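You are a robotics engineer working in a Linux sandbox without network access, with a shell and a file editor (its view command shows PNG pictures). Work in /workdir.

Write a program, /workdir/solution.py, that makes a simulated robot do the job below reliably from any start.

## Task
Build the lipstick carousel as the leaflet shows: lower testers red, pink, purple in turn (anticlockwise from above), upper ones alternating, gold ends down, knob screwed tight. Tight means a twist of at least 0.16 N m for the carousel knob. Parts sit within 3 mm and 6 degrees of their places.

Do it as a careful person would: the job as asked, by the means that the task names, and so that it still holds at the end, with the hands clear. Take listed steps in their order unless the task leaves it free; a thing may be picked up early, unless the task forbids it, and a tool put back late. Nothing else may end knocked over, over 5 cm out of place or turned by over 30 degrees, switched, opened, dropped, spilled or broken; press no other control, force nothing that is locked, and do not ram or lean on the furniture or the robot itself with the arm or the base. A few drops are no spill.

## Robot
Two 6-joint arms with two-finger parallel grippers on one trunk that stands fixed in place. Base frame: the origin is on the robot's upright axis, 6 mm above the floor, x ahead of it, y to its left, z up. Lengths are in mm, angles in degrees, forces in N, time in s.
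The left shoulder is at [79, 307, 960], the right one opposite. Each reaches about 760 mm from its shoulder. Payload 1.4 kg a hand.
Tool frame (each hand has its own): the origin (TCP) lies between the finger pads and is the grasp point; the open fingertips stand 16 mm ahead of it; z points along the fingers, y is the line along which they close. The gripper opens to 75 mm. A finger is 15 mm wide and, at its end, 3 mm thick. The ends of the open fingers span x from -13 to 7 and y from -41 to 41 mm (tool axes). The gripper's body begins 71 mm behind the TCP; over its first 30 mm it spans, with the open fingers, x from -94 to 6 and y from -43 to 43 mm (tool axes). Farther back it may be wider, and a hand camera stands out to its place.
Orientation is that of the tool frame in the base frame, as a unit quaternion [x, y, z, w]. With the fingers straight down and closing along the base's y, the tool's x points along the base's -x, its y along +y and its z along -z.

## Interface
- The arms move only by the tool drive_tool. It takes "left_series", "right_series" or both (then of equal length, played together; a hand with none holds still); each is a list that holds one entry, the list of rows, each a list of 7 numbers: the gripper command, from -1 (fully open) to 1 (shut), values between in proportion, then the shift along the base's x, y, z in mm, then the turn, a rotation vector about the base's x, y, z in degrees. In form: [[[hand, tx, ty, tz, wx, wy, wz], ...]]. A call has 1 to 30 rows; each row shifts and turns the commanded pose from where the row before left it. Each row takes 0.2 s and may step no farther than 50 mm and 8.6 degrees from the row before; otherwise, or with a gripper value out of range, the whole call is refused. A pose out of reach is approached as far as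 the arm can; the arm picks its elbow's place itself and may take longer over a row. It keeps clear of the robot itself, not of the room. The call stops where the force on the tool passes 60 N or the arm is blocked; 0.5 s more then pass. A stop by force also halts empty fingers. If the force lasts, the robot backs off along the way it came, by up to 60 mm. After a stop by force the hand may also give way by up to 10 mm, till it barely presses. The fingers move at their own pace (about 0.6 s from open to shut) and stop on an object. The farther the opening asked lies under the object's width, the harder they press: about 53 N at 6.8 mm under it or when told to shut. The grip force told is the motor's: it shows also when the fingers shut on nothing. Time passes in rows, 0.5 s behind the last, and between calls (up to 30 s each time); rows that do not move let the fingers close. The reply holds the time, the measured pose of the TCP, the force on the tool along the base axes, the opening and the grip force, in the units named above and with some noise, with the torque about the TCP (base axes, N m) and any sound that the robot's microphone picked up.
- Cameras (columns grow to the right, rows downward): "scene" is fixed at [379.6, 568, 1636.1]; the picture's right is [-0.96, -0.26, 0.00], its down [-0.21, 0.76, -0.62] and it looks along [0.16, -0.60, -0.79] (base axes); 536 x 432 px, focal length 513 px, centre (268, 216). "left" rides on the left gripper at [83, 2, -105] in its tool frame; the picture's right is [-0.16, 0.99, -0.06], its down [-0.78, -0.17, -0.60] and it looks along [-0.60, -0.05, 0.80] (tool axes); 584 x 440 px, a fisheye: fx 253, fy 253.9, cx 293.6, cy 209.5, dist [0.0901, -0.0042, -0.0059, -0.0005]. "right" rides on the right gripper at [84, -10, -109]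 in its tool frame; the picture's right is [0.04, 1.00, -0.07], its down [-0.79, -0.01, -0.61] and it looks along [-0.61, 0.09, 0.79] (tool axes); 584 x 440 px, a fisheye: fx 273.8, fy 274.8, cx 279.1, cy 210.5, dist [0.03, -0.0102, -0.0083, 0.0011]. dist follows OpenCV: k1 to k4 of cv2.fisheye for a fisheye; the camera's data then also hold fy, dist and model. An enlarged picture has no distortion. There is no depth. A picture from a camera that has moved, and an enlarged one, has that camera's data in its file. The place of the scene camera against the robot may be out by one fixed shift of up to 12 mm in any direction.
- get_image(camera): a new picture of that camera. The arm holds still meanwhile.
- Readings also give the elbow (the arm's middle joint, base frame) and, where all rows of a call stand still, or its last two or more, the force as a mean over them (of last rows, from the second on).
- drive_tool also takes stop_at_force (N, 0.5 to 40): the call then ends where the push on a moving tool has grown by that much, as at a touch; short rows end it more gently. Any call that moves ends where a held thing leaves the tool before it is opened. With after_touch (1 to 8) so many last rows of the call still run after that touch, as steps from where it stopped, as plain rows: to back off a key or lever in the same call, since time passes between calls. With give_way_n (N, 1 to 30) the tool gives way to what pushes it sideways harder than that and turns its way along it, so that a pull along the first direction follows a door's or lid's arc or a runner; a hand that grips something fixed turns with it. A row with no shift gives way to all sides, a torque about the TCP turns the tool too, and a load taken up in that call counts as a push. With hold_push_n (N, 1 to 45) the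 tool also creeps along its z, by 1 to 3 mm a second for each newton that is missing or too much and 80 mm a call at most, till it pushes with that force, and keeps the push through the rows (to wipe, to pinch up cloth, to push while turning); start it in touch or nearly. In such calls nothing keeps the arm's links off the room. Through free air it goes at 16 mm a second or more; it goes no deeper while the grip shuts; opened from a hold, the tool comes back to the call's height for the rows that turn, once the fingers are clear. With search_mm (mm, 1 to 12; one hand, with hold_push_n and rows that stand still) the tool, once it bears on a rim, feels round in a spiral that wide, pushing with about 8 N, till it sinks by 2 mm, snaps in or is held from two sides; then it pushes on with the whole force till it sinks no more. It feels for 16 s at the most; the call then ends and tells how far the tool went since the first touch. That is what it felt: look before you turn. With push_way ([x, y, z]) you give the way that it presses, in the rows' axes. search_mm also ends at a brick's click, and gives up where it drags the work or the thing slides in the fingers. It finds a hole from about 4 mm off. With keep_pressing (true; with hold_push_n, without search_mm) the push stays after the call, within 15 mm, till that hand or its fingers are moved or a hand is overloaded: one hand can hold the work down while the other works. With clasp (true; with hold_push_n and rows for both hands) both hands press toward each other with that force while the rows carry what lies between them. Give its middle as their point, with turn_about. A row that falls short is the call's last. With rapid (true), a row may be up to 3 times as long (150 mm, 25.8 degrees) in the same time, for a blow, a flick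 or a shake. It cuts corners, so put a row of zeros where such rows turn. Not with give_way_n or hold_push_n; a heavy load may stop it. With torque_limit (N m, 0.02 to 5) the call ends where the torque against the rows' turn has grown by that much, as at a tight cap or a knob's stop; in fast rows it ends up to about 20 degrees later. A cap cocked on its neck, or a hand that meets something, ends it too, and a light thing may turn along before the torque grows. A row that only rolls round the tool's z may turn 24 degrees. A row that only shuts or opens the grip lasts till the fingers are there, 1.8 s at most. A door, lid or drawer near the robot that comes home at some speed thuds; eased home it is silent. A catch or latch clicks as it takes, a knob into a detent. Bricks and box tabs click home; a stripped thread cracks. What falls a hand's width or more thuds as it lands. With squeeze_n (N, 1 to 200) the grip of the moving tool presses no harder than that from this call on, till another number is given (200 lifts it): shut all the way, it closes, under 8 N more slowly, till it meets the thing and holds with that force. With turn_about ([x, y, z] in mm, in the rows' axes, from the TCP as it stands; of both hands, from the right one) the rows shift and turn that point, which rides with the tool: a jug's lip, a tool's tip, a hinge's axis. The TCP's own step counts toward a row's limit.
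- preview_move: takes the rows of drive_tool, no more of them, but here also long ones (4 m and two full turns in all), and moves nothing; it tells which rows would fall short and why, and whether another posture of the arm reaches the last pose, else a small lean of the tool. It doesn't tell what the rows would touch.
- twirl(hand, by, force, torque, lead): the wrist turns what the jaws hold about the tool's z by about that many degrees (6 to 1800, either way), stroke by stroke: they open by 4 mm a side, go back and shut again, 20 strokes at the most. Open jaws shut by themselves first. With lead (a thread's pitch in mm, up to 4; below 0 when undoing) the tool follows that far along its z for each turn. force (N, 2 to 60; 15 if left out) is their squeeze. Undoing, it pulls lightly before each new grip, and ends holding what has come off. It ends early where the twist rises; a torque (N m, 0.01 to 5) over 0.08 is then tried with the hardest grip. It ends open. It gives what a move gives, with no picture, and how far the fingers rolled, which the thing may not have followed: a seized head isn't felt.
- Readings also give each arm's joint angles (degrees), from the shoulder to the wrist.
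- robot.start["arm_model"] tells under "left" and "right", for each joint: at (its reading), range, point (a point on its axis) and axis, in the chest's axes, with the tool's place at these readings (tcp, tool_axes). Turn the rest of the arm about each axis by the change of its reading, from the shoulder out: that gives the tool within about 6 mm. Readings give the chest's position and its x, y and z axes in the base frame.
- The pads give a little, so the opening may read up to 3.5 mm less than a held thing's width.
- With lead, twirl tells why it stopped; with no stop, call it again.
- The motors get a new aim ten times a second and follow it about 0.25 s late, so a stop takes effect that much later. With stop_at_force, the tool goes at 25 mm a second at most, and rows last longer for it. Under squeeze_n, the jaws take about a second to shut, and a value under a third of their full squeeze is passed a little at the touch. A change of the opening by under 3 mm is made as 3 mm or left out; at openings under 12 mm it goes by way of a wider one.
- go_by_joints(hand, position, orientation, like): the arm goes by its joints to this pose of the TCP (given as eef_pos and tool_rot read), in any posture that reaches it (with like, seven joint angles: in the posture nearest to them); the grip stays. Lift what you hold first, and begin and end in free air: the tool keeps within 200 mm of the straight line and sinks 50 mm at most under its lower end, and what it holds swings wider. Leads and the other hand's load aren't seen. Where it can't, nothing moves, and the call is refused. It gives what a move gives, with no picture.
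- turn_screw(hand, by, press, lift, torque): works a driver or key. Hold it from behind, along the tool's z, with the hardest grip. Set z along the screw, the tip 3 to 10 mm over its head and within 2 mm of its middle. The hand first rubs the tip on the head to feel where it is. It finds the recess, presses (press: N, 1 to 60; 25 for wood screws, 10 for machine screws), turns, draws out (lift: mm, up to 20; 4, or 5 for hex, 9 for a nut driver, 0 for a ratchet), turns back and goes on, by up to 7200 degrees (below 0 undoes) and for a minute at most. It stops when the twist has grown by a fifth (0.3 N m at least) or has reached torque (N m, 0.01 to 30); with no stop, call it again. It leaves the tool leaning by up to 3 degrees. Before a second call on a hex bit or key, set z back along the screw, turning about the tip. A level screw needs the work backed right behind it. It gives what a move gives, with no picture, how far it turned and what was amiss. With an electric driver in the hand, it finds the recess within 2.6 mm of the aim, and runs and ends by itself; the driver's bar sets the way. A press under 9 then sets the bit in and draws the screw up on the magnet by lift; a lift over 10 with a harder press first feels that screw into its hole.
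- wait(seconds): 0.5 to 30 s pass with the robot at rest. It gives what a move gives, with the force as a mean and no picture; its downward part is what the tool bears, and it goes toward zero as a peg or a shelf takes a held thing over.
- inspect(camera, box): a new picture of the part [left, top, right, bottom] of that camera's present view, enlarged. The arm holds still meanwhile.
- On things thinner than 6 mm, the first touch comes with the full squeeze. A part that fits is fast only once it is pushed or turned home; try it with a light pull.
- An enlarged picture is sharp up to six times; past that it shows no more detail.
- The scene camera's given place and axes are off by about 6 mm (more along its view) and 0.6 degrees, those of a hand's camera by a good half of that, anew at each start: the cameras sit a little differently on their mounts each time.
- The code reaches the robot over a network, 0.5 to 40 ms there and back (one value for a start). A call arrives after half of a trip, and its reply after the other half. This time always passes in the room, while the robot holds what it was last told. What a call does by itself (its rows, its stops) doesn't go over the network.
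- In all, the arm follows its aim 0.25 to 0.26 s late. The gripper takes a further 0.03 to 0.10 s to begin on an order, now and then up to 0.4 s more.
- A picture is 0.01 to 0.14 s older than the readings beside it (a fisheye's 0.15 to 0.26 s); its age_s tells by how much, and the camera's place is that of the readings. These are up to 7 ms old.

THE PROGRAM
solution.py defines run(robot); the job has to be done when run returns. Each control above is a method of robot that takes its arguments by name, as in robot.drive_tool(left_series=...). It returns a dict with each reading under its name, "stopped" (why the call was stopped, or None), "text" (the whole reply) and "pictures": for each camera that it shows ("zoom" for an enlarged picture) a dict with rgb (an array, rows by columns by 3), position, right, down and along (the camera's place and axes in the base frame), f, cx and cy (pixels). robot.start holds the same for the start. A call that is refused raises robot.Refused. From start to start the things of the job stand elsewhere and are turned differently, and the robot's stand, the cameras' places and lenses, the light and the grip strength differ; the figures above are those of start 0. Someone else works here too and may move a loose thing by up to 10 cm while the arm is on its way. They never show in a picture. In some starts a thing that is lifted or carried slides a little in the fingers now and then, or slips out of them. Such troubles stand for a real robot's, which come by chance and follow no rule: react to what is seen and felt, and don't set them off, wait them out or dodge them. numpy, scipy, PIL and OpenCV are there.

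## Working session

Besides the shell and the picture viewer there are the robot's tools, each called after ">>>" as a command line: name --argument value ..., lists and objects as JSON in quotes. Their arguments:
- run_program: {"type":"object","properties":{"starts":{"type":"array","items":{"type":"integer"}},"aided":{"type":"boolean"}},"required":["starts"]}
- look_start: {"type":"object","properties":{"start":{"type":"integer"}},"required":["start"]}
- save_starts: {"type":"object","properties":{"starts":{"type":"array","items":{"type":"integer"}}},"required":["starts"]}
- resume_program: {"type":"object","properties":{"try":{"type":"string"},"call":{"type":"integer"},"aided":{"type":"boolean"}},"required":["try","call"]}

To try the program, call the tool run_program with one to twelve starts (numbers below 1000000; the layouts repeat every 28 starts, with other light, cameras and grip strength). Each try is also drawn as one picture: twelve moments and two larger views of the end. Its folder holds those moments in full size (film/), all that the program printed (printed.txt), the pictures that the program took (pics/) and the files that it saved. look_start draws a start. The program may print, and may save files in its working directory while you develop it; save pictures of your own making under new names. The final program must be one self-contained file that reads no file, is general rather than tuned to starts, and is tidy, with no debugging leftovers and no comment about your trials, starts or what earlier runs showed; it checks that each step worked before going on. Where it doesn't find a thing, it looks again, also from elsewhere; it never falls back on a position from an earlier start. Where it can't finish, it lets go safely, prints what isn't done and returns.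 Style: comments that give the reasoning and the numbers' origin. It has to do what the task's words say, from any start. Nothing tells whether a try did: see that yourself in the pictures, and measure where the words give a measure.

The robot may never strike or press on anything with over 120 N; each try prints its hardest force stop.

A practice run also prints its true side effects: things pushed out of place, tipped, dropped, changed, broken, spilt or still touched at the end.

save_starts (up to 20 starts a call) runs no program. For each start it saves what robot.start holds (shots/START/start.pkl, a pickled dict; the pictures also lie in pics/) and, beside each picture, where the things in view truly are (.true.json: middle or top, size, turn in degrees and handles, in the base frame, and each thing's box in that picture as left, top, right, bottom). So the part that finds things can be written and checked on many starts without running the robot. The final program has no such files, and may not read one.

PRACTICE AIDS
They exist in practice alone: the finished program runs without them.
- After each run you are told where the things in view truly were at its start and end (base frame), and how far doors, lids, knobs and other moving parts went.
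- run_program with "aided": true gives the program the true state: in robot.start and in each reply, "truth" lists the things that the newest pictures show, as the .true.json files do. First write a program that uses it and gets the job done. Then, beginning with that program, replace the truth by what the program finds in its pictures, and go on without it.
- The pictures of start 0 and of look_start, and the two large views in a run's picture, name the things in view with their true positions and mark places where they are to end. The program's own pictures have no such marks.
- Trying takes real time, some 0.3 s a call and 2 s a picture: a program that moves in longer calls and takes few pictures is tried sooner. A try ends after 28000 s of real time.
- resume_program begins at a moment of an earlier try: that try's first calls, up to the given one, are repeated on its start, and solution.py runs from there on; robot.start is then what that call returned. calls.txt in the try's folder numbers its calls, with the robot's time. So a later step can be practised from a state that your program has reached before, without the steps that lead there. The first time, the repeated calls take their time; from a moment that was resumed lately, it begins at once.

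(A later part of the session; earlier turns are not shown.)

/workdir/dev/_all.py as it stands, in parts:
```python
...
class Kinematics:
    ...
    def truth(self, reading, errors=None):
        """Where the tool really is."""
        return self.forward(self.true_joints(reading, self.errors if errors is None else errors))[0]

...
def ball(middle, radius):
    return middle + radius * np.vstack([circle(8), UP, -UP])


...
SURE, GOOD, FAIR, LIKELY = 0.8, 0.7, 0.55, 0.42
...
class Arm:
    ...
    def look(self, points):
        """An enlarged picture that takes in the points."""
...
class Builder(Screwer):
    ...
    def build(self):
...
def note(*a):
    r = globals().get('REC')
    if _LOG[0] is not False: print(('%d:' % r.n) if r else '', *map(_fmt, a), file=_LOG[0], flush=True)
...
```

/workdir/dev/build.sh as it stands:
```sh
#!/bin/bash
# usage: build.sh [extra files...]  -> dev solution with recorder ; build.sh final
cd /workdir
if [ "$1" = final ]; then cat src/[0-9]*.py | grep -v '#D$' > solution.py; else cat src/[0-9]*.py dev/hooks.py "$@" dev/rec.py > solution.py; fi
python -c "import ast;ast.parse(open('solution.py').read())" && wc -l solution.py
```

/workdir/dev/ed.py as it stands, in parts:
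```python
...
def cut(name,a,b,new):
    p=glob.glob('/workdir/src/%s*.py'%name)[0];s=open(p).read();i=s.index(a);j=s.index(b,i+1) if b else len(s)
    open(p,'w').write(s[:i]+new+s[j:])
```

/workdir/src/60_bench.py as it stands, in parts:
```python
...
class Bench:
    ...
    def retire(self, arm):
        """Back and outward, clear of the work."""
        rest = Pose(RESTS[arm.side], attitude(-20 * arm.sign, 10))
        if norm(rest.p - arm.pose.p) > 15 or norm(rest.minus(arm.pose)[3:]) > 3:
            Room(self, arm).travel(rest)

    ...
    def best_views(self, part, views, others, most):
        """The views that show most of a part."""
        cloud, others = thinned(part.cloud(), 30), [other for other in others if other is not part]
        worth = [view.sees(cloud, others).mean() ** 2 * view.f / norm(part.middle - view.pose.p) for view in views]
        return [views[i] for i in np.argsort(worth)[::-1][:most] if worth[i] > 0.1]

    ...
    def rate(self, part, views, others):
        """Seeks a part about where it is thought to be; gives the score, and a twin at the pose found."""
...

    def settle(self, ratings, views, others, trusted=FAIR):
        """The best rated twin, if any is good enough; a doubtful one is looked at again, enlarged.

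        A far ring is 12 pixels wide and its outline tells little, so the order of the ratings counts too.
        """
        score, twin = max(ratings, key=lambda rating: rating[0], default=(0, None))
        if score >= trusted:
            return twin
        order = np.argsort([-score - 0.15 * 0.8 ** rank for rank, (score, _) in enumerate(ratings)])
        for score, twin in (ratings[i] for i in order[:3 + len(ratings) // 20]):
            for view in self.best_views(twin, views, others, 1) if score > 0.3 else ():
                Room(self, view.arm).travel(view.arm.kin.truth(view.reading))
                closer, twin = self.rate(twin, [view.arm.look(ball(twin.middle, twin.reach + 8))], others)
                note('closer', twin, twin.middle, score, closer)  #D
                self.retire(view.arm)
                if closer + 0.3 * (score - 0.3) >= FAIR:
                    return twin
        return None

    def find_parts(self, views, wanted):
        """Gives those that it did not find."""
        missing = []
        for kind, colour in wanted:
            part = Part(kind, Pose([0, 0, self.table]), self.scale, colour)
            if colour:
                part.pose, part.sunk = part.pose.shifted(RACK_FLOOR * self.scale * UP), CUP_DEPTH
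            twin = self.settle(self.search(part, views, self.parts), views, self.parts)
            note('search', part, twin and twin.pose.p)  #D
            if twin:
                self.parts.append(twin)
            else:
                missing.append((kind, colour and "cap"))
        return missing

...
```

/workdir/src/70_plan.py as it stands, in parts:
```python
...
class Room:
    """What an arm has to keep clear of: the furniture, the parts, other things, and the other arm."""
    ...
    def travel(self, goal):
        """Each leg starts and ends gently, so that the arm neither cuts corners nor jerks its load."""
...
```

```bash
cd /workdir/dev; grep -h "again\|closer" ../runs/044_start126/log.txt ../runs/046_start132/log.txt ../runs/043*/log.txt | head -20; python - <<'E'
from ed import *
cut('60','    def settle(self','    def find_parts','''    def settle(self, ratings, views, others, trusted=FAIR):
        """The best rated twin, if any is good enough; doubtful ones are first looked at again, enlarged.

        A far ring is 12 pixels wide and its outline tells little, so the order of the ratings counts too.
        """
        most, best = max(ratings, key=lambda rating: rating[0], default=(0, None))
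        order = np.argsort([-score - 0.15 * 0.8 ** rank for rank, (score, _) in enumerate(ratings)])
        for score, twin in (ratings[i] for i in order[:3 + len(ratings) // 20] if most < trusted):
            for view in self.best_views(twin, views, others, 1) if score > 0.3 else ():
                Room(self, view.arm).travel(view.arm.kin.truth(view.reading))
                closer, twin = self.rate(twin, [view.arm.look(ball(twin.middle, twin.reach + 8))], others)
                note('closer', twin, twin.middle, score, closer)  #D
                self.retire(view.arm)
                # Any round, grey thing is a fair ring.
                if closer + 0.3 * (score - 0.3) >= (GOOD if twin.kind == "ring" else FAIR):
                    return twin
        return best if most >= FAIR else None

''')
E
sed -n '/def settle/,/def find_parts/p' ../src/60_bench.py; cat ed.py; cat ../src/85_knob.py ../src/70_plan.py
```

```text
902: again ring ([605.85 293.79 757.33] [0.38 -0.93 0.00] None)
    def settle(self, ratings, views, others, trusted=FAIR):
        """The best rated twin, if any is good enough; doubtful ones are first looked at again, enlarged.

        A far ring is 12 pixels wide and its outline tells little, so the order of the ratings counts too.
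        """
        most, best = max(ratings, key=lambda rating: rating[0], default=(0, None))
        order = np.argsort([-score - 0.15 * 0.8 ** rank for rank, (score, _) in enumerate(ratings)])
        for score, twin in (ratings[i] for i in order[:3 + len(ratings) // 20] if most < trusted):
            for view in self.best_views(twin, views, others, 1) if score > 0.3 else ():
                Room(self, view.arm).travel(view.arm.kin.truth(view.reading))
                closer, twin = self.rate(twin, [view.arm.look(ball(twin.middle, twin.reach + 8))], others)
                note('closer', twin, twin.middle, score, closer)  #D
                self.retire(view.arm)
                # Any round, grey thing is a fair ring.
                if closer + 0.3 * (score - 0.3) >= (GOOD if twin.kind == "ring" else FAIR):
                    return twin
        return best if most >= FAIR else None

    def find_parts(self, views, wanted):
import glob
def sub(name,*pairs):
    p=glob.glob('/workdir/src/%s*.py'%name)[0] if not name.startswith('/') else name
    s=open(p).read()
    for a,b in zip(pairs[::2],pairs[1::2]):
        assert s.count(a)>=1,('missing',a)
        s=s.replace(a,b)
    open(p,'w').write(s)
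def cut(name,a,b,new):
    p=glob.glob('/workdir/src/%s*.py'%name)[0];s=open(p).read();i=s.index(a);j=s.index(b,i+1) if b else len(s)
    open(p,'w').write(s[:i]+new+s[j:])
# --------------------------------------------------------------------------
# The knob
# --------------------------------------------------------------------------

TIGHT = 0.23            # N m: the task's 0.16, and the 0.07 that friction may show on a free knob
STIFF_STEPS = 36        # the knob seats within 10 steps of 2 degrees; what stays stiff far longer is the foot, slipping
HOLD_DOWN = 18.0        # each hand's push; from 25 N on the wrist gives so far that the robot takes it as blocked
RIM = (61.0, 10.3)      # radius and height of the strip of the foot that fingertips reach under the plate


class Screwer(Fitter):
    """Screws the knob on.  No hand reaches it from straight above, so a tilted hand swings round it."""

    def __init__(self, bench):
        super().__init__(bench)
        self.gap, self.gaps = 9.0, []       # between the knob and the drum: as last seen, and before each stroke
        self.twist, self.stiff_steps = 0.0, 0

    def sweep(self, arm, pose_at, most):
        """The headings, clockwise and 6 degrees apart, of the widest swing round the knob within reach."""
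        ahead = bearing(self.foot.pose.p - arm.kin.shoulder)
        ends = []
        for sign in (1, -1):
            swing = 0
            while swing < most and arm.posture_for(pose_at(ahead + sign * (swing + 12)))[1] < 0.3:
                swing += 6
            ends.append(ahead + sign * swing)
        return np.arange(ends[0], ends[1] - 1, -6)

    def start_knob(self, arm):
        """Sets the knob on the thread and gives it a first turn."""
        self.way_onto(arm, self.foot.top)
        headings = self.sweep(arm, lambda heading: carrying(arm.hold, self.foot.top, heading), 54)
        # Of the two ends, the one toward the onlooker is cut short: it would look along the same line, and be near.
        ahead = bearing(self.foot.pose.p - arm.kin.shoulder)
        headings = headings[(headings - ahead) * arm.sign > -25]
        headings = headings[headings - ahead < 25]
        tip = self.enter(arm, self.stack[-1], self.foot.top, 2.0, headings[0])      # the thread takes from 2.4 mm on
        poses = [carrying(arm.hold, tip - 4 * UP, heading) for heading in (headings[0], *headings)]
        arm.bear(poses, [2.0] * len(poses))
        if not self.caught(arm, poses[-1]):
            raise Trouble("the knob has not caught its thread")

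    def caught(self, arm, pose):
        """Whether a light pull from a pose fails to lift the held knob; if so, it is mounted and let go."""
        knob, low = arm.held, arm.held.pose.p[2]
        arm.bear([pose] * 4, [0, -1.5, -3, -3])     # the carousel weighs 6 N; a free hand rises by 12 mm
        note(' pull', knob.pose.p[2] - low, arm.force)  #D
        if knob.pose.p[2] > low + 6:
            return False
        arm.bear([pose] * 2, [-1.5, 0])
        arm.held, knob.pose = None, Pose(self.foot.top - 4 * UP)
        self.stack.append(knob)
        arm.set_fingers(width_of(knob) + SLACK)
        return True

    def sight_knob(self, arm, knob):
        """Also measures the gap between the knob and the drum."""
        drum = self.stack[-2]
        views, beliefs = [arm.look(ball(drum.top, 40))], {part: Belief(part.pose, 2, 1, 0.3) for part in (knob, drum)}
        try:
            twins = measure(views, beliefs, self.bench.parts)
        except Lost:        # the upper testers may have turned in front of the drum
            twins = measure(views, {knob: beliefs[knob]}, self.bench.parts)
        self.shift_stack(twins[knob].pose.p - knob.pose.p)
        for part, twin in twins.items():
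            part.pose = Pose(twin.pose.p)
        self.gap = (knob.pose.p[2] - drum.top[2]) / knob.scale

    @contextlib.contextmanager
    def on_knob(self, arm, knob, swing, squeeze):
        """Grips the knob anew, and gives the poses of a stroke, 2 degrees apart; afterward it lets go."""
        distance = norm((knob.pose.p - arm.kin.shoulder)[:2])
        tilt = np.interp(distance, (540, 620), (50, 60))        # a flatter hand reaches farther
        headings = self.sweep(arm, lambda heading: gripping(knob, heading, tilt), swing)
        grip = gripping(knob, headings[0], tilt)
        if norm(grip.out(FINGERTIP) - arm.pose.out(FINGERTIP)) > 15:
            arm.set_fingers(width_of(knob) + SLACK)
            Room(self.bench, arm).travel(backed(grip))
            self.sight_knob(arm, knob)
        present = heading_of(arm.pose.R)
        back = np.linspace(present, headings[0], int(abs(present - headings[0]) / 6.8) + 2)
        arm.follow([gripping(knob, heading, tilt) for heading in back[1:]], 14)
        self.close_on(arm, knob, gripping(knob, headings[0], tilt).out(FINGERTIP) - knob.top, self.sight_knob, squeeze)
        self.gaps.append(self.gap)
        note('STROKE', self.gap, squeeze, knob_truth())  #D
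        try:
            yield [arm.pose.turned([0, 0, -angle], knob.pose.p) for angle in np.arange(0, np.ptp(headings) + 1, 2)]
        finally:
            arm.set_fingers(width_of(knob) + SLACK)

    def steer_by_plate(self, arm, pose, free=True):
        """Sights the large plate, and goes to a pose that is given from its middle; upward first."""
        plate = self.plates()[0]
        view = arm.look(ball(plate.pose.p, plate.radius))
        twin = measure([view], {plate: self.mounted(plate, 1.3)}, self.bench.parts)[plate]
        self.spin_plate(plate, twin.pose.minus(plate.pose)[5])
        goal = pose.shifted(twin.pose.p)
        note(' pin miss', goal.p - arm.pose.p)  #D
        arm.follow([arm.pose.shifted(max(goal.p[2] - arm.pose.p[2], 0) * UP), goal], 5, free=free)

    @contextlib.contextmanager
    def at_rim(self, arm):
        """Brings the shut fingertips before the foot's rim, and gives their pose on it, from the plate's middle."""
        plate, options = self.plates()[0], []
        for (cost, heading), tilt, roll in itertools.product(self.headings(arm, plate.pose.p), (64, 60), (-90, 90)):
            place = self.foot.pose.p + plate.scale * (RIM[1] * UP - RIM[0] * level(heading))
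            pose = pressing(place, heading, tilt, roll)
            options.append((cost - 0.2 * tilt, [backed(pose), pose], None))
        poses = Room(self.bench, arm, [self.foot, plate]).choose(options, 0)[1]
        if not poses:
            raise Trouble("the foot cannot be held")
        rim = poses[1].shifted(-plate.pose.p)
        arm.set_fingers(0, squeeze_n=200)
        Room(self.bench, arm).travel(poses[0])
        try:
            self.steer_by_plate(arm, backed(rim, 14))
            yield rim
        finally:
            arm.follow([backed(arm.pose)], 6, free=False)

    def runs_free(self):
        """The knob meets the post's shoulder 2 mm over the drum; a free stroke takes it down by a third of a mm.

        Of three gaps the middle one counts, as a glint on the knob can spoil one.
        """
        now, before = np.median(self.gaps[-3:] or self.gap), np.median(self.gaps[-9:-6] or np.inf)
        return 3.5 < now < before - 0.5

    def gets_tight(self, arm, poses, rim, limit):
        """Makes a stroke step by step, feeling the twist after each, and ends it where the knob is tight.

        The loose foot would turn along at 0.05 N m, so the hand pushes down, and the other presses on the foot's rim.
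        """
        self.steer_by_plate(arm.other, rim.shifted(2.5 * UP))
        self.steer_by_plate(arm.other, rim.shifted(-UP), free=False)
        ramp, rim, twists = np.linspace(0, HOLD_DOWN, 7), arm.other.pose, [0.0, 0.0]
        arm.other.bear([rim] * 7, ramp)
        arm.bear(poses[:1] * 7, ramp)
        for pose in poses[1:]:
            arm.bear([pose], [HOLD_DOWN])
            twists.append(arm.torque[2] + np.cross(arm.pose.p - self.foot.top, arm.force)[2] / 1000)
            self.twist = max(np.mean(twists[-3:]), twists[-1] - 0.1)        # a single reading scatters by up to 0.1
            self.stiff_steps += self.twist > 0.6 * TIGHT
            if self.twist > limit or self.stiff_steps > STIFF_STEPS:
                break
        note(' TWISTS', np.array(twists[2:]), arm.force, arm.other.force)  #D
        arm.bear([pose] * 7, ramp[::-1])
        arm.other.bear([rim] * 7, ramp[::-1])
        return self.twist > limit

    def tighten(self, arm, knob):
        self.bench.retire(arm.other)
        while self.runs_free():
            with self.on_knob(arm, knob, 54, SQUEEZE) as poses:
                arm.bear(poses[3::3], [0.5] * len(poses))
        tights = []
        with self.at_rim(arm.other) as rim:
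            # A poor grip can twist the fingers too, so a second one has to feel nearly as much.
            while tights[-2:] != [True, True] and len(tights) < 14 and self.stiff_steps <= STIFF_STEPS:
                with self.on_knob(arm, knob, 30, 200) as poses:
                    tights.append(self.gets_tight(arm, poses, rim, 0.8 * TIGHT if any(tights[-1:]) else TIGHT))
        arm.follow([backed(arm.pose)])
        if tights[-2:] != [True, True]:
            raise Unfinished("the knob was not felt to be tight")
        if np.median(self.gaps[-3:]) > 4.5:
            raise Unfinished("the knob is tight, but not down")
        print(f"The carousel is built; the knob sits {self.gap:.1f} mm over the drum and holds {self.twist:.2f} N m.")


# --------------------------------------------------------------------------
# Keeping clear: gaps, the choice of poses, and routes
# --------------------------------------------------------------------------

AMPLE = 14.0        # the gap kept on the way: the arm cuts corners and swings by a few mm
ENOUGH = 6.0        # the gap wanted at a grip or a fit, where the hand is steered by sight
# The shop's furniture that can be within reach: a shelf unit behind the left shoulder (its corner's
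# x and y) and the wall at the counter's left end (y), measured on pictures, less a margin of some centimetres.
SHELF, WALL = (175.0, 350.0), 620.0


class Room:
    """What an arm has to keep clear of: the furniture, the parts, other things, and the other arm."""

    def __init__(self, bench, arm, without=(), rival=None):
        self.arm, self.table = arm, bench.table
        parts = [part for part in bench.parts if part is not arm.held and part not in without]
        self.points = np.vstack([bench.clutter, *(part.cloud() for part in parts)])
        self.rival = np.vstack(arm.other.balls(arm.other.posture_for(rival)[0] if rival else arm.other.posture)[1:])

    def hand_gap(self, pose, opening, load=None):
        """The least gap round the hand at a pose, and round a part that it carries."""
        local = pose.into(self.points)
        local = local[np.all(np.abs(local + 87 * UP) < np.array([100, 58, 103]) + AMPLE, axis=1)]
        gap = AMPLE
        for block, shift in self.arm.shape.blocks(opening):
            # The fingers are meant to come close to the counter.
            gap = block.distance(local - shift).min(initial=gap)
            gap = min(gap, pose.out(block.corners + shift)[:, 2].min() - self.table + ENOUGH * shift.any())
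        if load:
            near = self.points[norm(self.points - load.middle) < load.reach + AMPLE]
            gap = min(load.distance(near).min(initial=gap), load.cloud()[:, 2].min() - self.table,
                      load.distance(self.rival).min() - BALL)
        return gap

    def arm_gap(self, posture):
        """The tool's pose in a posture, and the least gap round the arm's links."""
        tool, links, hand = self.arm.balls(posture)
        high = self.points[self.points[:, 2] > links[:, 2].min() - BALL - AMPLE]
        balls = np.vstack([links, hand])
        return tool, min(cdist(links, high).min(initial=1e3), links[:, 2].min() - self.table,
                         np.maximum(hand[:, 0] - SHELF[0], SHELF[1] - hand[:, 1]).min(), WALL - balls[:, 1].max(),
                         cdist(balls, self.rival).min() - BALL) - BALL

    def gaps_along(self, poses, opening):
        """The gaps on a path through poses, the cheap checks first; a pose out of reach has none."""
        for pose in poses:
            yield self.hand_gap(pose, opening) if self.arm.kin.may_reach(pose) else 0
        for pose in poses:
            posture, short = self.arm.posture_for(pose)
            yield self.arm_gap(posture)[1] - AMPLE + ENOUGH if short < 0.3 else 0
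        for pose in between(poses, 10, 5):
            yield self.hand_gap(pose, opening)

    def choose(self, options, opening, least=-20.0):
        """The best of paths (cost, poses, tag) as (worth, poses, tag); worth is the gap less the cost."""
        best = (least, None, None)
        for cost, poses, tag in sorted(options, key=lambda option: option[0]):
            for gap in itertools.accumulate(self.gaps_along(poses, opening), min, initial=ENOUGH):
                if gap - cost <= best[0] or gap < 0.5:
                    break
            else:
                best = (gap - cost, poses, tag)
        return best

    def gap(self, posture):
        arm = self.arm
        tool, gap = self.arm_gap(posture)
        return min(gap, self.hand_gap(tool, arm.opening, arm.held and arm.held.at(tool @ arm.hold)))

    def length(self, a, b):
        """How far the hand's outer parts go from one posture to another: 3 mm for a degree of its turn."""
        poses = [self.arm.kin.forward(posture)[0] for posture in (a, (a + b) / 2, b)]
        return sum(norm(step[:3]) + 3 * norm(step[3:]) for step in (poses[1].minus(poses[0]), poses[2].minus(poses[1])))

    def route(self, goal, wanted):
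        """The shortest chain of postures to a pose with that gap, by way of places above and behind both ends."""
        arm = self.arm
        nodes = [arm.posture, arm.posture_for(goal)[0]]
        gaps, tolls = [self.gap(node) for node in nodes], [0, 0]

        def clear(i, j):
            # Near a tight end the gap may be as small as there, but it has to widen on the way.
            length = self.length(nodes[i], nodes[j])
            shares = np.random.default_rng(0).permutation(np.linspace(0, 1, int(length / 14) + 3)[1:-1])
            return all(self.gap(nodes[i] + share * (nodes[j] - nodes[i])) + 1.5
                       > min(wanted, gaps[i] + 0.05 * share * length, gaps[j] + 0.05 * (1 - share) * length)
                       for share in shares)

        if clear(0, 1):
            return nodes
        for end, pose in enumerate((arm.pose, goal)):
            back = unit((arm.kin.shoulder - pose.p) * [1, 1, 0])
            for rise, retreat in itertools.product((0, 45, 65, 100, 180, 270), (0, 45, 90, 190)):
                if (rise or retreat) and pose.p[2] + rise < self.table + 370:
                    node = arm.kin.inverse(pose.shifted(rise * UP + retreat * back), nodes[end])[0]
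                    if self.gap(node) >= AMPLE:
                        # Farther back is the counter's edge, over which a load should not be swung.
                        nodes, gaps, tolls = nodes + [node], gaps + [AMPLE], tolls + [4 * retreat * bool(arm.held)]
        spots = np.array([self.arm.kin.forward(node)[0].out([[0, 0, 0], [80, 0, -100]]).ravel() for node in nodes])
        costs, checked = cdist(spots, spots) + 40 + tolls, set()
        while True:
            before = shortest_path(costs, indices=0, return_predecessors=True)[1]
            chain = [1]
            while before[chain[0]] >= 0:
                chain.insert(0, before[chain[0]])
            if chain[0] != 0:
                return None
            for leg in zip(chain, chain[1:]):
                if leg not in checked and not clear(*leg):
                    costs[leg] = 0      # no edge
                    break
                checked.add(leg)
            else:
                return [nodes[i] for i in chain]

    def travel(self, goal):
        """Each leg starts and ends gently, so that the arm neither cuts corners nor jerks its load."""
        chain, postures = self.route(goal, AMPLE) or self.route(goal, ENOUGH + 2), []
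        if not chain:
            raise Trouble(f"the {self.arm.side} arm has no clear way")
        for a, b in zip(chain, chain[1:]):
            shares = (1 - np.cos(np.linspace(0, np.pi, int(self.length(a, b) / 32) + 4)[1:])) / 2
            postures += list(a + np.outer(shares, b - a))
        self.arm.move(postures)
```

```bash
cd /workdir; cat dev/multi.sh; cat dev/x_drop2.py dev/x_drop3.py; cat dev/rec.py | head -120; for r in 043* 044_start126 045_start132 046_start132; do echo $r; head -5 runs/$r/printed.txt; ls runs/$r | grep ck_ | head -30 | tr '\n' ' '; done
```

```text
#!/bin/bash
# multi.sh extra RUN:CALL ...   embeds several checkpoints, chosen by the arm's pose
cd /workdir; X=$1; shift
python - "$@" <<'P'
import sys,base64,zlib,pickle
E=pickle.load(open('dev/edges.pkl','rb'));C=[]
for a in sys.argv[1:]:
    r,n=a.split(':');e=E.get(r)
    C.append((int(n),e and (e[0].tolist(),e[1].tolist()),base64.b64encode(zlib.compress(open(f'runs/{r}/ck_{n}.pkl','rb').read())).decode()))
open('/tmp/res.py','w').write(f'''
def run(robot):
    import base64,zlib,io
    C=[(n,e,_U(io.BytesIO(zlib.decompress(base64.b64decode(s)))).load()) for n,e,s in {C!r}]
    robot.n,e,b=min(C,key=lambda c:sum(norm(a.reading.joints-np.array(robot.start[a.side+"_joint angles"])[JOINTS]) for a in c[2].bench.arms))
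    if e: b.bench.edge=Pose([e[0][0],0,b.bench.table],e[1])
    globals().get('experiment',Builder.build)(b)
''')
P
dev/build.sh /tmp/res.py $X

DROPS={'spacer':1,'drum':2,'knob':3}
_enter=Fitter.enter
def _dropping(self,arm,*a):
    part=arm.held
    if DROPS.get(part.kind,0)>0:
        DROPS[part.kind]-=1;rng=np.random.default_rng(int(abs(part.pose.p[0])*1000));drive=arm.drive
        def cut(commands,**k):
            del arm.drive
            n=int(rng.integers(1,max(2,min(9,len(commands)-3))));rows=[]
            for i,c in enumerate(commands[:n+2]):
                rows.append([arm.grip if i<n else float(1-2*(arm.opening+6)/75),*map(float,c.minus(arm.command))]);arm.command=c
            r=arm.robot.drive_tool(**{arm.side+'_series':[rows]},rapid=bool(max(norm(np.array(rows)[:,1:4]))>49 or max(norm(np.array(rows)[:,4:]))>8.5));arm.read(r)
            arm.set_fingers(0);note('DROP',part,n,part.pose.p)
            raise Stopped('the held thing left the tool')
        arm.drive=cut
    return _enter(self,arm,*a)
Fitter.enter=_dropping
Screwer.tighten=lambda *a:print('DONE but for tightening')

DROPS={2:1,4:1,7:1,10:1,11:1,14:1}
_enter=Fitter.enter
def _dropping(self,arm,*a):
    part=arm.held
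    if DROPS.get(len(self.stack),0)>0:
        DROPS[len(self.stack)]-=1;rng=np.random.default_rng(int(abs(part.pose.p[0])*1000));drive=arm.drive
        def cut(commands,**k):
            del arm.drive
            n=int(rng.integers(1,max(2,min(9,len(commands)-3))));rows=[]
            for i,c in enumerate(commands[:n+2]):
                rows.append([arm.grip if i<n else float(1-2*(arm.opening+6)/75),*map(float,c.minus(arm.command))]);arm.command=c
            r=arm.robot.drive_tool(**{arm.side+'_series':[rows]},rapid=bool(max(norm(np.array(rows)[:,1:4]))>49 or max(norm(np.array(rows)[:,4:]))>8.5));arm.read(r)
            arm.set_fingers(0);note('DROP',part,n,part.pose.p)
            raise Stopped('the held thing left the tool')
        arm.drive=cut
    return _enter(self,arm,*a)
Fitter.enter=_dropping
Screwer.tighten=lambda *a:print('DONE but for tightening')


# ---------------- development recorder (not in the final program) ----------------
import pickle as _pk, time as _tm, traceback as _tb
np.set_printoptions(precision=2, suppress=True, linewidth=170)
class _Rec:
    def __init__(s, robot):
        s._r = robot; s.start = robot.start; s.Refused = robot.Refused; s.n = 0; s.truth = None
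        s.f = open('rec.pkl', 'wb'); _pk.dump(dict(robot.start), s.f); s.last = robot.start
    def __getattr__(s, name):
        fn = getattr(s._r, name)
        def call(**k):
            r = fn(**k); s.n += 1
            if name not in ('inspect','get_image'): s.last = r
            else: s.truth = r.get('truth')
            if 'heard' in r['text']: note('HEARD', r['text'].split('heard')[1][:60].strip(), {k: v for k, v in r.items() if 'hear' in k or 'sound' in k})
            _pk.dump((name, k, dict(r)), s.f); s.f.flush()
            if s.f.tell() > 35e6: s.f = open('rec_%04d.pkl' % s.n, 'wb')
            return r
        return call
_run = run
def run(robot):
    global REC
    _LOG[0] = open('log.txt', 'w'); REC = _Rec(robot); t = _tm.time(); c = _tm.process_time()
    try: _run(REC)
    except Exception: note(_tb.format_exc()); print(_tb.format_exc().strip().split('\n')[-1])
    import resource; print('real %.0f cpu %.0f MB %d' % (_tm.time() - t, _tm.process_time() - c, resource.getrusage(0).ru_maxrss / 1000))
043*
mounted purple tester
real 64 cpu 6 MB 199
ck_614.pkl 044_start126
Trouble: the ring is not seen where it should be.
mounted ring
real 141 cpu 31 MB 392
ck_849.pkl ck_852.pkl 045_start132
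Trouble: the ring is not seen where it should be.
Trouble: the ring is not seen where it should be.
Trouble: the ring is not seen where it should be.
Trouble: the ring is not seen where it should be.
Trouble: the ring is not seen where it should be.
ck_650.pkl ck_655.pkl ck_711.pkl ck_767.pkl ck_823.pkl ck_879.pkl ck_935.pkl ck_991.pkl 046_start132
mounted ring
real 75 cpu 15 MB 188
ck_650.pkl 
```

```bash
cd /workdir; ls runs | grep -E "^04[0-8]"; for r in runs/043* runs/044_start126 runs/046_start132; do echo == $r; head -3 $r/calls.txt | cut -c1-200; grep -n "experiment" -A12 $r/solution.py | tail -16 | cut -c1-160; done; ls dev/x_*; sed -n '/def settle/,/def find_parts/p' src/60_bench.py
```

```text
040_start113
040_start115
040_start117
040_start118
040_start119
040_start120
040_start123
040_start127
041_start113
041_start114
041_start116
041_start118
041_start121
041_start122
041_start127
041_start135
042_start124
042_start125
042_start126
042_start128
042_start129
042_start130
042_start131
042_start132
043_start128
044_start126
045_start132
046_start132
047_start143
047_start144
047_start145
047_start146
047_start147
047_start148
047_start149
047_start150
048_start150
== runs/043_start128
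1 2.6 s drive_tool
2 4.9 s drive_tool
3 5.0 s get_image
2734:    globals().get('experiment',Builder.build)(b)
2735-
2736:def experiment(b):
2737-    n,step=len(b.stack),Builder.step
2738-    Builder.step=lambda s: step(s) or len(s.stack)>n
2739-    b.build();print('mounted',b.stack[-1])
2740-
2741-
2742-# ---------------- development recorder (not in the final program) ----------------
2743-import pickle as _pk, time as _tm, traceback as _tb
2744-np.set_printoptions(precision=2, suppress=True, linewidth=170)
2745-class _Rec:
2746-    def __init__(s, robot):
2747-        s._r = robot; s.start = robot.start; s.Refused = robot.Refused; s.n = 0; s.truth = None
2748-        s.f = open('rec.pkl', 'wb'); _pk.dump(dict(robot.start), s.f); s.last = robot.start
== runs/044_start126
1 2.6 s drive_tool
2 4.3 s drive_tool
3 4.3 s get_image
2734:    globals().get('experiment',Builder.build)(b)
2735-
2736:def experiment(b):
2737-    n,step=len(b.stack),Builder.step
2738-    Builder.step=lambda s: step(s) or len(s.stack)>n
2739-    b.build();print('mounted',b.stack[-1])
2740-
2741-
2742-# ---------------- development recorder (not in the final program) ----------------
2743-import pickle as _pk, time as _tm, traceback as _tb
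2744-np.set_printoptions(precision=2, suppress=True, linewidth=170)
2745-class _Rec:
2746-    def __init__(s, robot):
2747-        s._r = robot; s.start = robot.start; s.Refused = robot.Refused; s.n = 0; s.truth = None
2748-        s.f = open('rec.pkl', 'wb'); _pk.dump(dict(robot.start), s.f); s.last = robot.start
== runs/046_start132
1 3.2 s drive_tool
2 5.0 s drive_tool
3 5.1 s get_image
2734:    globals().get('experiment',Builder.build)(b)
2735-
2736:def experiment(b):
2737-    n,step=len(b.stack),Builder.step
2738-    Builder.step=lambda s: step(s) or len(s.stack)>n
2739-    b.build();print('mounted',b.stack[-1])
2740-
2741-
2742-# ---------------- development recorder (not in the final program) ----------------
2743-import pickle as _pk, time as _tm, traceback as _tb
2744-np.set_printoptions(precision=2, suppress=True, linewidth=170)
2745-class _Rec:
2746-    def __init__(s, robot):
2747-        s._r = robot; s.start = robot.start; s.Refused = robot.Refused; s.n = 0; s.truth = None
2748-        s.f = open('rec.pkl', 'wb'); _pk.dump(dict(robot.start), s.f); s.last = robot.start
dev/x_drop.py
dev/x_drop2.py
dev/x_drop3.py
dev/x_pin.py
dev/x_pin2.py
dev/x_stop11.py
dev/x_tight.py
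dev/x_two.py
    def settle(self, ratings, views, others, trusted=FAIR):
        """The best rated twin, if any is good enough; doubtful ones are first looked at again, enlarged.

        A far ring is 12 pixels wide and its outline tells little, so the order of the ratings counts too.
        """
        most, best = max(ratings, key=lambda rating: rating[0], default=(0, None))
        order = np.argsort([-score - 0.15 * 0.8 ** rank for rank, (score, _) in enumerate(ratings)])
        for score, twin in (ratings[i] for i in order[:3 + len(ratings) // 20] if most < trusted):
            for view in self.best_views(twin, views, others, 1) if score > 0.3 else ():
                Room(self, view.arm).travel(view.arm.kin.truth(view.reading))
                closer, twin = self.rate(twin, [view.arm.look(ball(twin.middle, twin.reach + 8))], others)
                note('closer', twin, twin.middle, score, closer)  #D
                self.retire(view.arm)
                # Any round, grey thing is a fair ring.
                if closer + 0.3 * (score - 0.3) >= (GOOD if twin.kind == "ring" else FAIR):
                    return twin
        return best if most >= FAIR else None

    def find_parts(self, views, wanted):
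```

```bash
cd /workdir; ls runs/042_start126/ck_849.pkl runs/042_start128/ck_614.pkl runs/042_start132/ck_650.pkl; cat > dev/x_one.py <<'E'

def experiment(b):
    n,step=len(b.stack),Builder.step
    Builder.step=lambda s: step(s) or len(s.stack)>n
    b.build();print('mounted',b.stack[-1])
E
dev/multi.sh dev/x_one.py 042_start126:849 042_start128:614; grep -h "again \|DROP" runs/042_start12[45]/log.txt runs/042_start129/log.txt runs/042_start13[01]/log.txt | cut -c1-150; df -h /workdir | tail -1
```

```text
runs/042_start126/ck_849.pkl
runs/042_start128/ck_614.pkl
runs/042_start132/ck_650.pkl
2772 solution.py
154: DROP large plate 2 [506.34 116.62 839.83]
202: again large plate ([485.50 124.10 750.41] [-0.00 -0.00 1.00] None)
277: DROP purple tester 1 [501.07 -352.88 806.63]
325: again purple tester ([496.44 -353.02 770.47] [-0.01 0.00 1.00] None)
451: DROP purple tester 2 [484.71 -170.75 811.22]
499: again purple tester ([482.74 -170.09 771.74] [0.00 -0.00 1.00] None)
606: DROP ring 2 [745.62 277.26 786.86]
654: again ring ([743.13 308.50 735.86] [0.00 -0.00 1.00] None)
709: DROP small plate 1 [656.68 156.50 806.44]
757: again small plate ([646.73 159.12 749.39] [0.00 -0.00 1.00] None)
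879: DROP brown tester 1 [508.76 -310.06 803.53]
927: again brown tester ([504.26 -309.66 772.90] [-0.01 0.01 1.00] None)
1079: again knob ([614.88 -279.15 743.07] [0.00 0.00 1.00] None)
131: DROP large plate 2 [650.50 133.18 804.90]
179: again large plate ([652.22 166.42 758.94] [-0.00 -0.00 1.00] None)
243: DROP purple tester 5 [485.17 -195.63 842.89]
291: again purple tester ([493.08 -206.60 779.04] [0.00 -0.01 1.00] None)
410: again pink tester ([484.84 -245.41 777.24] [0.01 -0.00 1.00] None)
499: DROP purple tester 1 [501.43 -367.47 817.50]
589: again purple tester ([503.02 -368.62 778.44] [-0.02 0.01 1.00] None)
707: DROP ring 3 [641.45 3.61 843.35]
755: again ring ([655.53 27.29 745.12] [-0.00 -0.00 1.00] None)
791: DROP small plate 6 [484.83 160.11 952.52]
839: again small plate ([499.86 158.16 759.74] [-0.00 0.00 1.00] None)
957: DROP brown tester 4 [513.47 -321.14 830.18]
1005: again brown tester ([571.62 -326.52 743.39] [-0.98 -0.19 -0.02] None)
136: DROP large plate 3 [495.88 167.10 903.49]
184: again large plate ([488.96 166.55 769.41] [-0.00 -0.00 1.00] None)
247: DROP purple tester 1 [468.59 -342.10 828.02]
295: again purple tester ([465.69 -343.28 791.97] [0.00 0.00 1.00] None)
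425: DROP purple tester 6 [491.55 -97.29 825.58]
473: again purple tester ([440.97 -66.28 758.05] [0.61 0.79 0.03] None)
548: again purple tester ([437.44 -477.07 758.41] [0.58 0.82 -0.02] None)
680: DROP ring 8 [655.11 157.72 910.37]
779: again ring None
831: again ring None
883: again ring None
935: again ring None
987: again ring None
1039: again ring None
1091: again ring None
87: DROP large plate 8 [466.86 205.73 881.51]
135: again large plate ([441.02 236.10 752.55] [-0.00 0.00 1.00] None)
200: DROP purple tester 6 [462.40 -95.68 803.37]
248: again purple tester ([439.18 -82.78 743.12] [-0.81 0.59 0.00] None)
372: DROP purple tester 4 [451.10 -110.73 758.97]
420: again purple tester ([437.43 -76.30 741.67] [-0.61 0.79 -0.01] None)
551: DROP ring 2 [635.78 346.73 779.55]
599: again ring ([623.41 373.12 737.63] [0.00 0.00 1.00] None)
636: DROP small plate 4 [616.74 178.43 820.04]
726: again small plate ([618.09 218.88 752.68] [-0.00 -0.00 1.00] None)
832: DROP brown tester 2 [531.68 -288.18 813.68]
880: again brown tester ([528.31 -287.26 774.33] [-0.01 0.00 1.00] None)
84: DROP large plate 5 [604.90 207.93 873.77]
132: again large plate ([608.20 213.26 760.58] [0.00 -0.00 1.00] None)
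194: DROP purple tester 5 [465.61 -164.58 843.04]
242: again purple tester ([455.99 -181.65 778.84] [0.01 0.00 1.00] None)
358: DROP purple tester 2 [552.39 -314.51 834.96]
406: again purple tester ([547.80 -314.22 778.16] [-0.01 0.01 1.00] None)
502: DROP ring 7 [649.70 79.28 944.70]
592: again ring ([639.27 93.13 748.68] [0.00 -0.00 1.00] None)
652: DROP small plate 6 [466.96 198.75 955.72]
742: again small plate ([439.49 206.48 759.46] [-0.00 0.00 1.00] None)
852: DROP brown tester 4 [540.97 -185.36 806.40]
900: again brown tester ([626.50 -205.14 751.42] [0.91 0.41 -0.07] None)
/dev/vda        252G   19G   63G  23% /
```

```bash
cd /workdir; ls runs/042_start129 | grep ck_ | tr '\n' ' '; sed -n 672,690p runs/042_start129/log.txt | cut -c1-170
```

```text
ck_1039.pkl ck_125.pkl ck_136.pkl ck_208.pkl ck_236.pkl ck_247.pkl ck_325.pkl ck_370.pkl ck_407.pkl ck_425.pkl ck_500.pkl ck_603.pkl ck_647.pkl ck_671.pkl ck_680.pkl ck_779.pkl ck_831.pkl ck_86.pkl ck_883.pkl ck_935.pkl ck_987.pkl 393:      TRUTH red tester (513.00 -19.00 851.00) tilt 1 yaw -127.00 est-true [0.25 1.48 -0.64] lean 0.76
393:      TRUTH large plate (570.00 -6.00 798.00) tilt 2 yaw 73.00 est-true [-0.12 1.60 -0.42] lean 1.87
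393:  enter [3.14 -1.14 -13.05] lean 0.76
394:   move right 3 <[513.9 -17.9 874. ] h32.0 t46.1> miss [0.04 -0.00 -0.26 0.33 0.04 0.10] F [-2.00 -1.80 0.30] op 19.20
396:    find red tester 0.85 0.89 0.81 0.86
396:    find red tester 0.90 0.95 0.65 0.85
396:    find large plate 0.81 0.76 0.98 0.84
396:    find large plate 0.85 0.78 0.94 0.86
396:    meas ((red tester [-0.04 0.12 -0.03 0.19 0.06 0.00]) (large plate [0.34 -0.54 -0.64 1.33 1.22 -0.06])) (0.87 0.96 0.75 0.77) [0.26 -0.33 -0.70 -0.00 -0.03 -0.02]
396:      TRUTH red tester (516.00 -18.00 840.00) tilt 0 yaw -127.00 est-true [0.35 1.22 -0.17] lean 0.19
396:      TRUTH large plate (570.00 -6.00 798.00) tilt 2 yaw 73.00 est-true [0.22 1.09 -1.07] lean 1.80
396:  enter [0.21 -0.30 -3.14] lean 0.19
397:   move right 3 <[514.8 -17.8 867.7] h32.0 t45.8> miss [0.10 0.05 0.01 0.11 -0.02 -0.00] F [-0.30 -0.60 -0.70] op 19.20
399:    find red tester 0.86 0.77 0.82 0.83
399:    find red tester 0.92 0.91 0.67 0.86
399:    find large plate 0.82 0.77 0.98 0.85
399:    find large plate 0.85 0.79 0.97 0.86
399:    meas ((red tester [0.08 0.16 -0.01 0.06 -0.01 -0.00]) (large plate [0.14 0.20 0.39 1.44 1.20 0.03])) (0.83 0.92 0.77 0.80) [0.20 -0.07 -0.01 -0.03 -0.02 -0.00]
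399:      TRUTH red tester (517.00 -18.00 834.00) tilt 0 yaw -127.00 est-true [0.20 1.33 -0.45] lean 0.17
```

>>> resume_program --try "042_start126" --call 849

```text
start 126: the program ran to its end; ended at 1342 s after 90 calls; force stops 0; side effects: none; picture: runs/049_start126/film.png
truly, at the start (base frame, mm): carousel foot middle [504.0, 6.0, 845.0], turned -103.0 degrees; thrust ring middle [655.0, -26.0, 745.0], turned -130.0 degrees; thrust ring middle [568.0, 392.0, 745.0], turned -101.0 degrees; large carousel plate middle [624.0, 235.0, 758.0], turned -92.0 degrees; spacer tube middle [642.0, 353.0, 765.0], turned -101.0 degrees; small carousel plate middle [452.0, 234.0, 758.0], turned -83.0 degrees; sign drum middle [652.0, -80.0, 763.0], turned -123.0 degrees; red lipstick tester middle [461.0, -285.0, 778.0], turned 178.0 degrees; pink lipstick tester middle [498.0, -238.0, 778.0], turned -112.0 degrees; purple lipstick tester middle [442.0, -166.0, 778.0], turned -118.0 degrees; red lipstick tester middle [485.0, -159.0, 778.0], turned 10.0 degrees; pink lipstick tester middle [448.0, -205.0, 778.0], turned -128.0 degrees; purple lipstick tester middle [511.0, -317.0, 778.0], turned -74.0 degrees; orange lipstick tester middle [491.0, -198.0, 778.0], turned -133.0 degrees; brown lipstick tester middle [454.0, -245.0, 778.0], turned -141.0 degrees; orange lipstick tester middle [467.0, -324.0, 778.0], turned 64.0 degrees
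truly, at the end (base frame, mm): carousel foot middle [504.0, 6.0, 845.0], turned -103.0 degrees; thrust ring middle [504.0, 6.0, 853.0], turned -168.0 degrees; large carousel plate middle [504.0, 5.0, 784.0], turned 106.0 degrees; spacer tube middle [504.0, 6.0, 825.0], turned -140.0 degrees; small carousel plate middle [452.0, 234.0, 758.0], turned -83.0 degrees; sign drum middle [652.0, -80.0, 763.0], turned -123.0 degrees; red lipstick tester middle [491.0, 53.0, 804.0], turned 74.0 degrees; pink lipstick tester middle [456.0, 17.0, 804.0], turned -80.0 degrees; purple lipstick tester middle [470.0, -31.0, 804.0], turned 64.0 degrees; red lipstick tester middle [518.0, -43.0, 804.0], turned 93.0 degrees; pink lipstick tester middle [552.0, -7.0, 804.0], turned 52.0 degrees; purple lipstick tester middle [539.0, 41.0, 804.0], turned 166.0 degrees; orange lipstick tester middle [490.0, -199.0, 778.0], turned -133.0 degrees; brown lipstick tester middle [453.0, -246.0, 778.0], turned -141.0 degrees; orange lipstick tester middle [467.0, -325.0, 778.0], turned 64.0 degrees; brown lipstick tester middle [503.0, -278.0, 778.0], turned 23.0 degrees
Trouble: the ring is not seen where it should be.
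mounted ring
real 157 cpu 29 MB 393
```

```bash
cd /workdir; grep -h "closer\|again " runs/049_start126/log.txt; dev/build.sh final; cp solution.py final_v3.py; awk 'length>120' solution.py | head; grep -n "note(\|check(\|checkpoint\|show(\|#D\|open(\|knob_truth" solution.py; python -m pyflakes solution.py 2>&1 | head; python -c "import solution"
```

```text
904: closer ring [610.05 291.04 745.65] 0.50 0.32
907: closer ring [604.66 294.40 758.86] 0.61 0.75
908: again ring ([604.66 294.40 758.86] [0.37 -0.93 -0.01] None)
2637 solution.py
python3.13: No module named pyflakes
```

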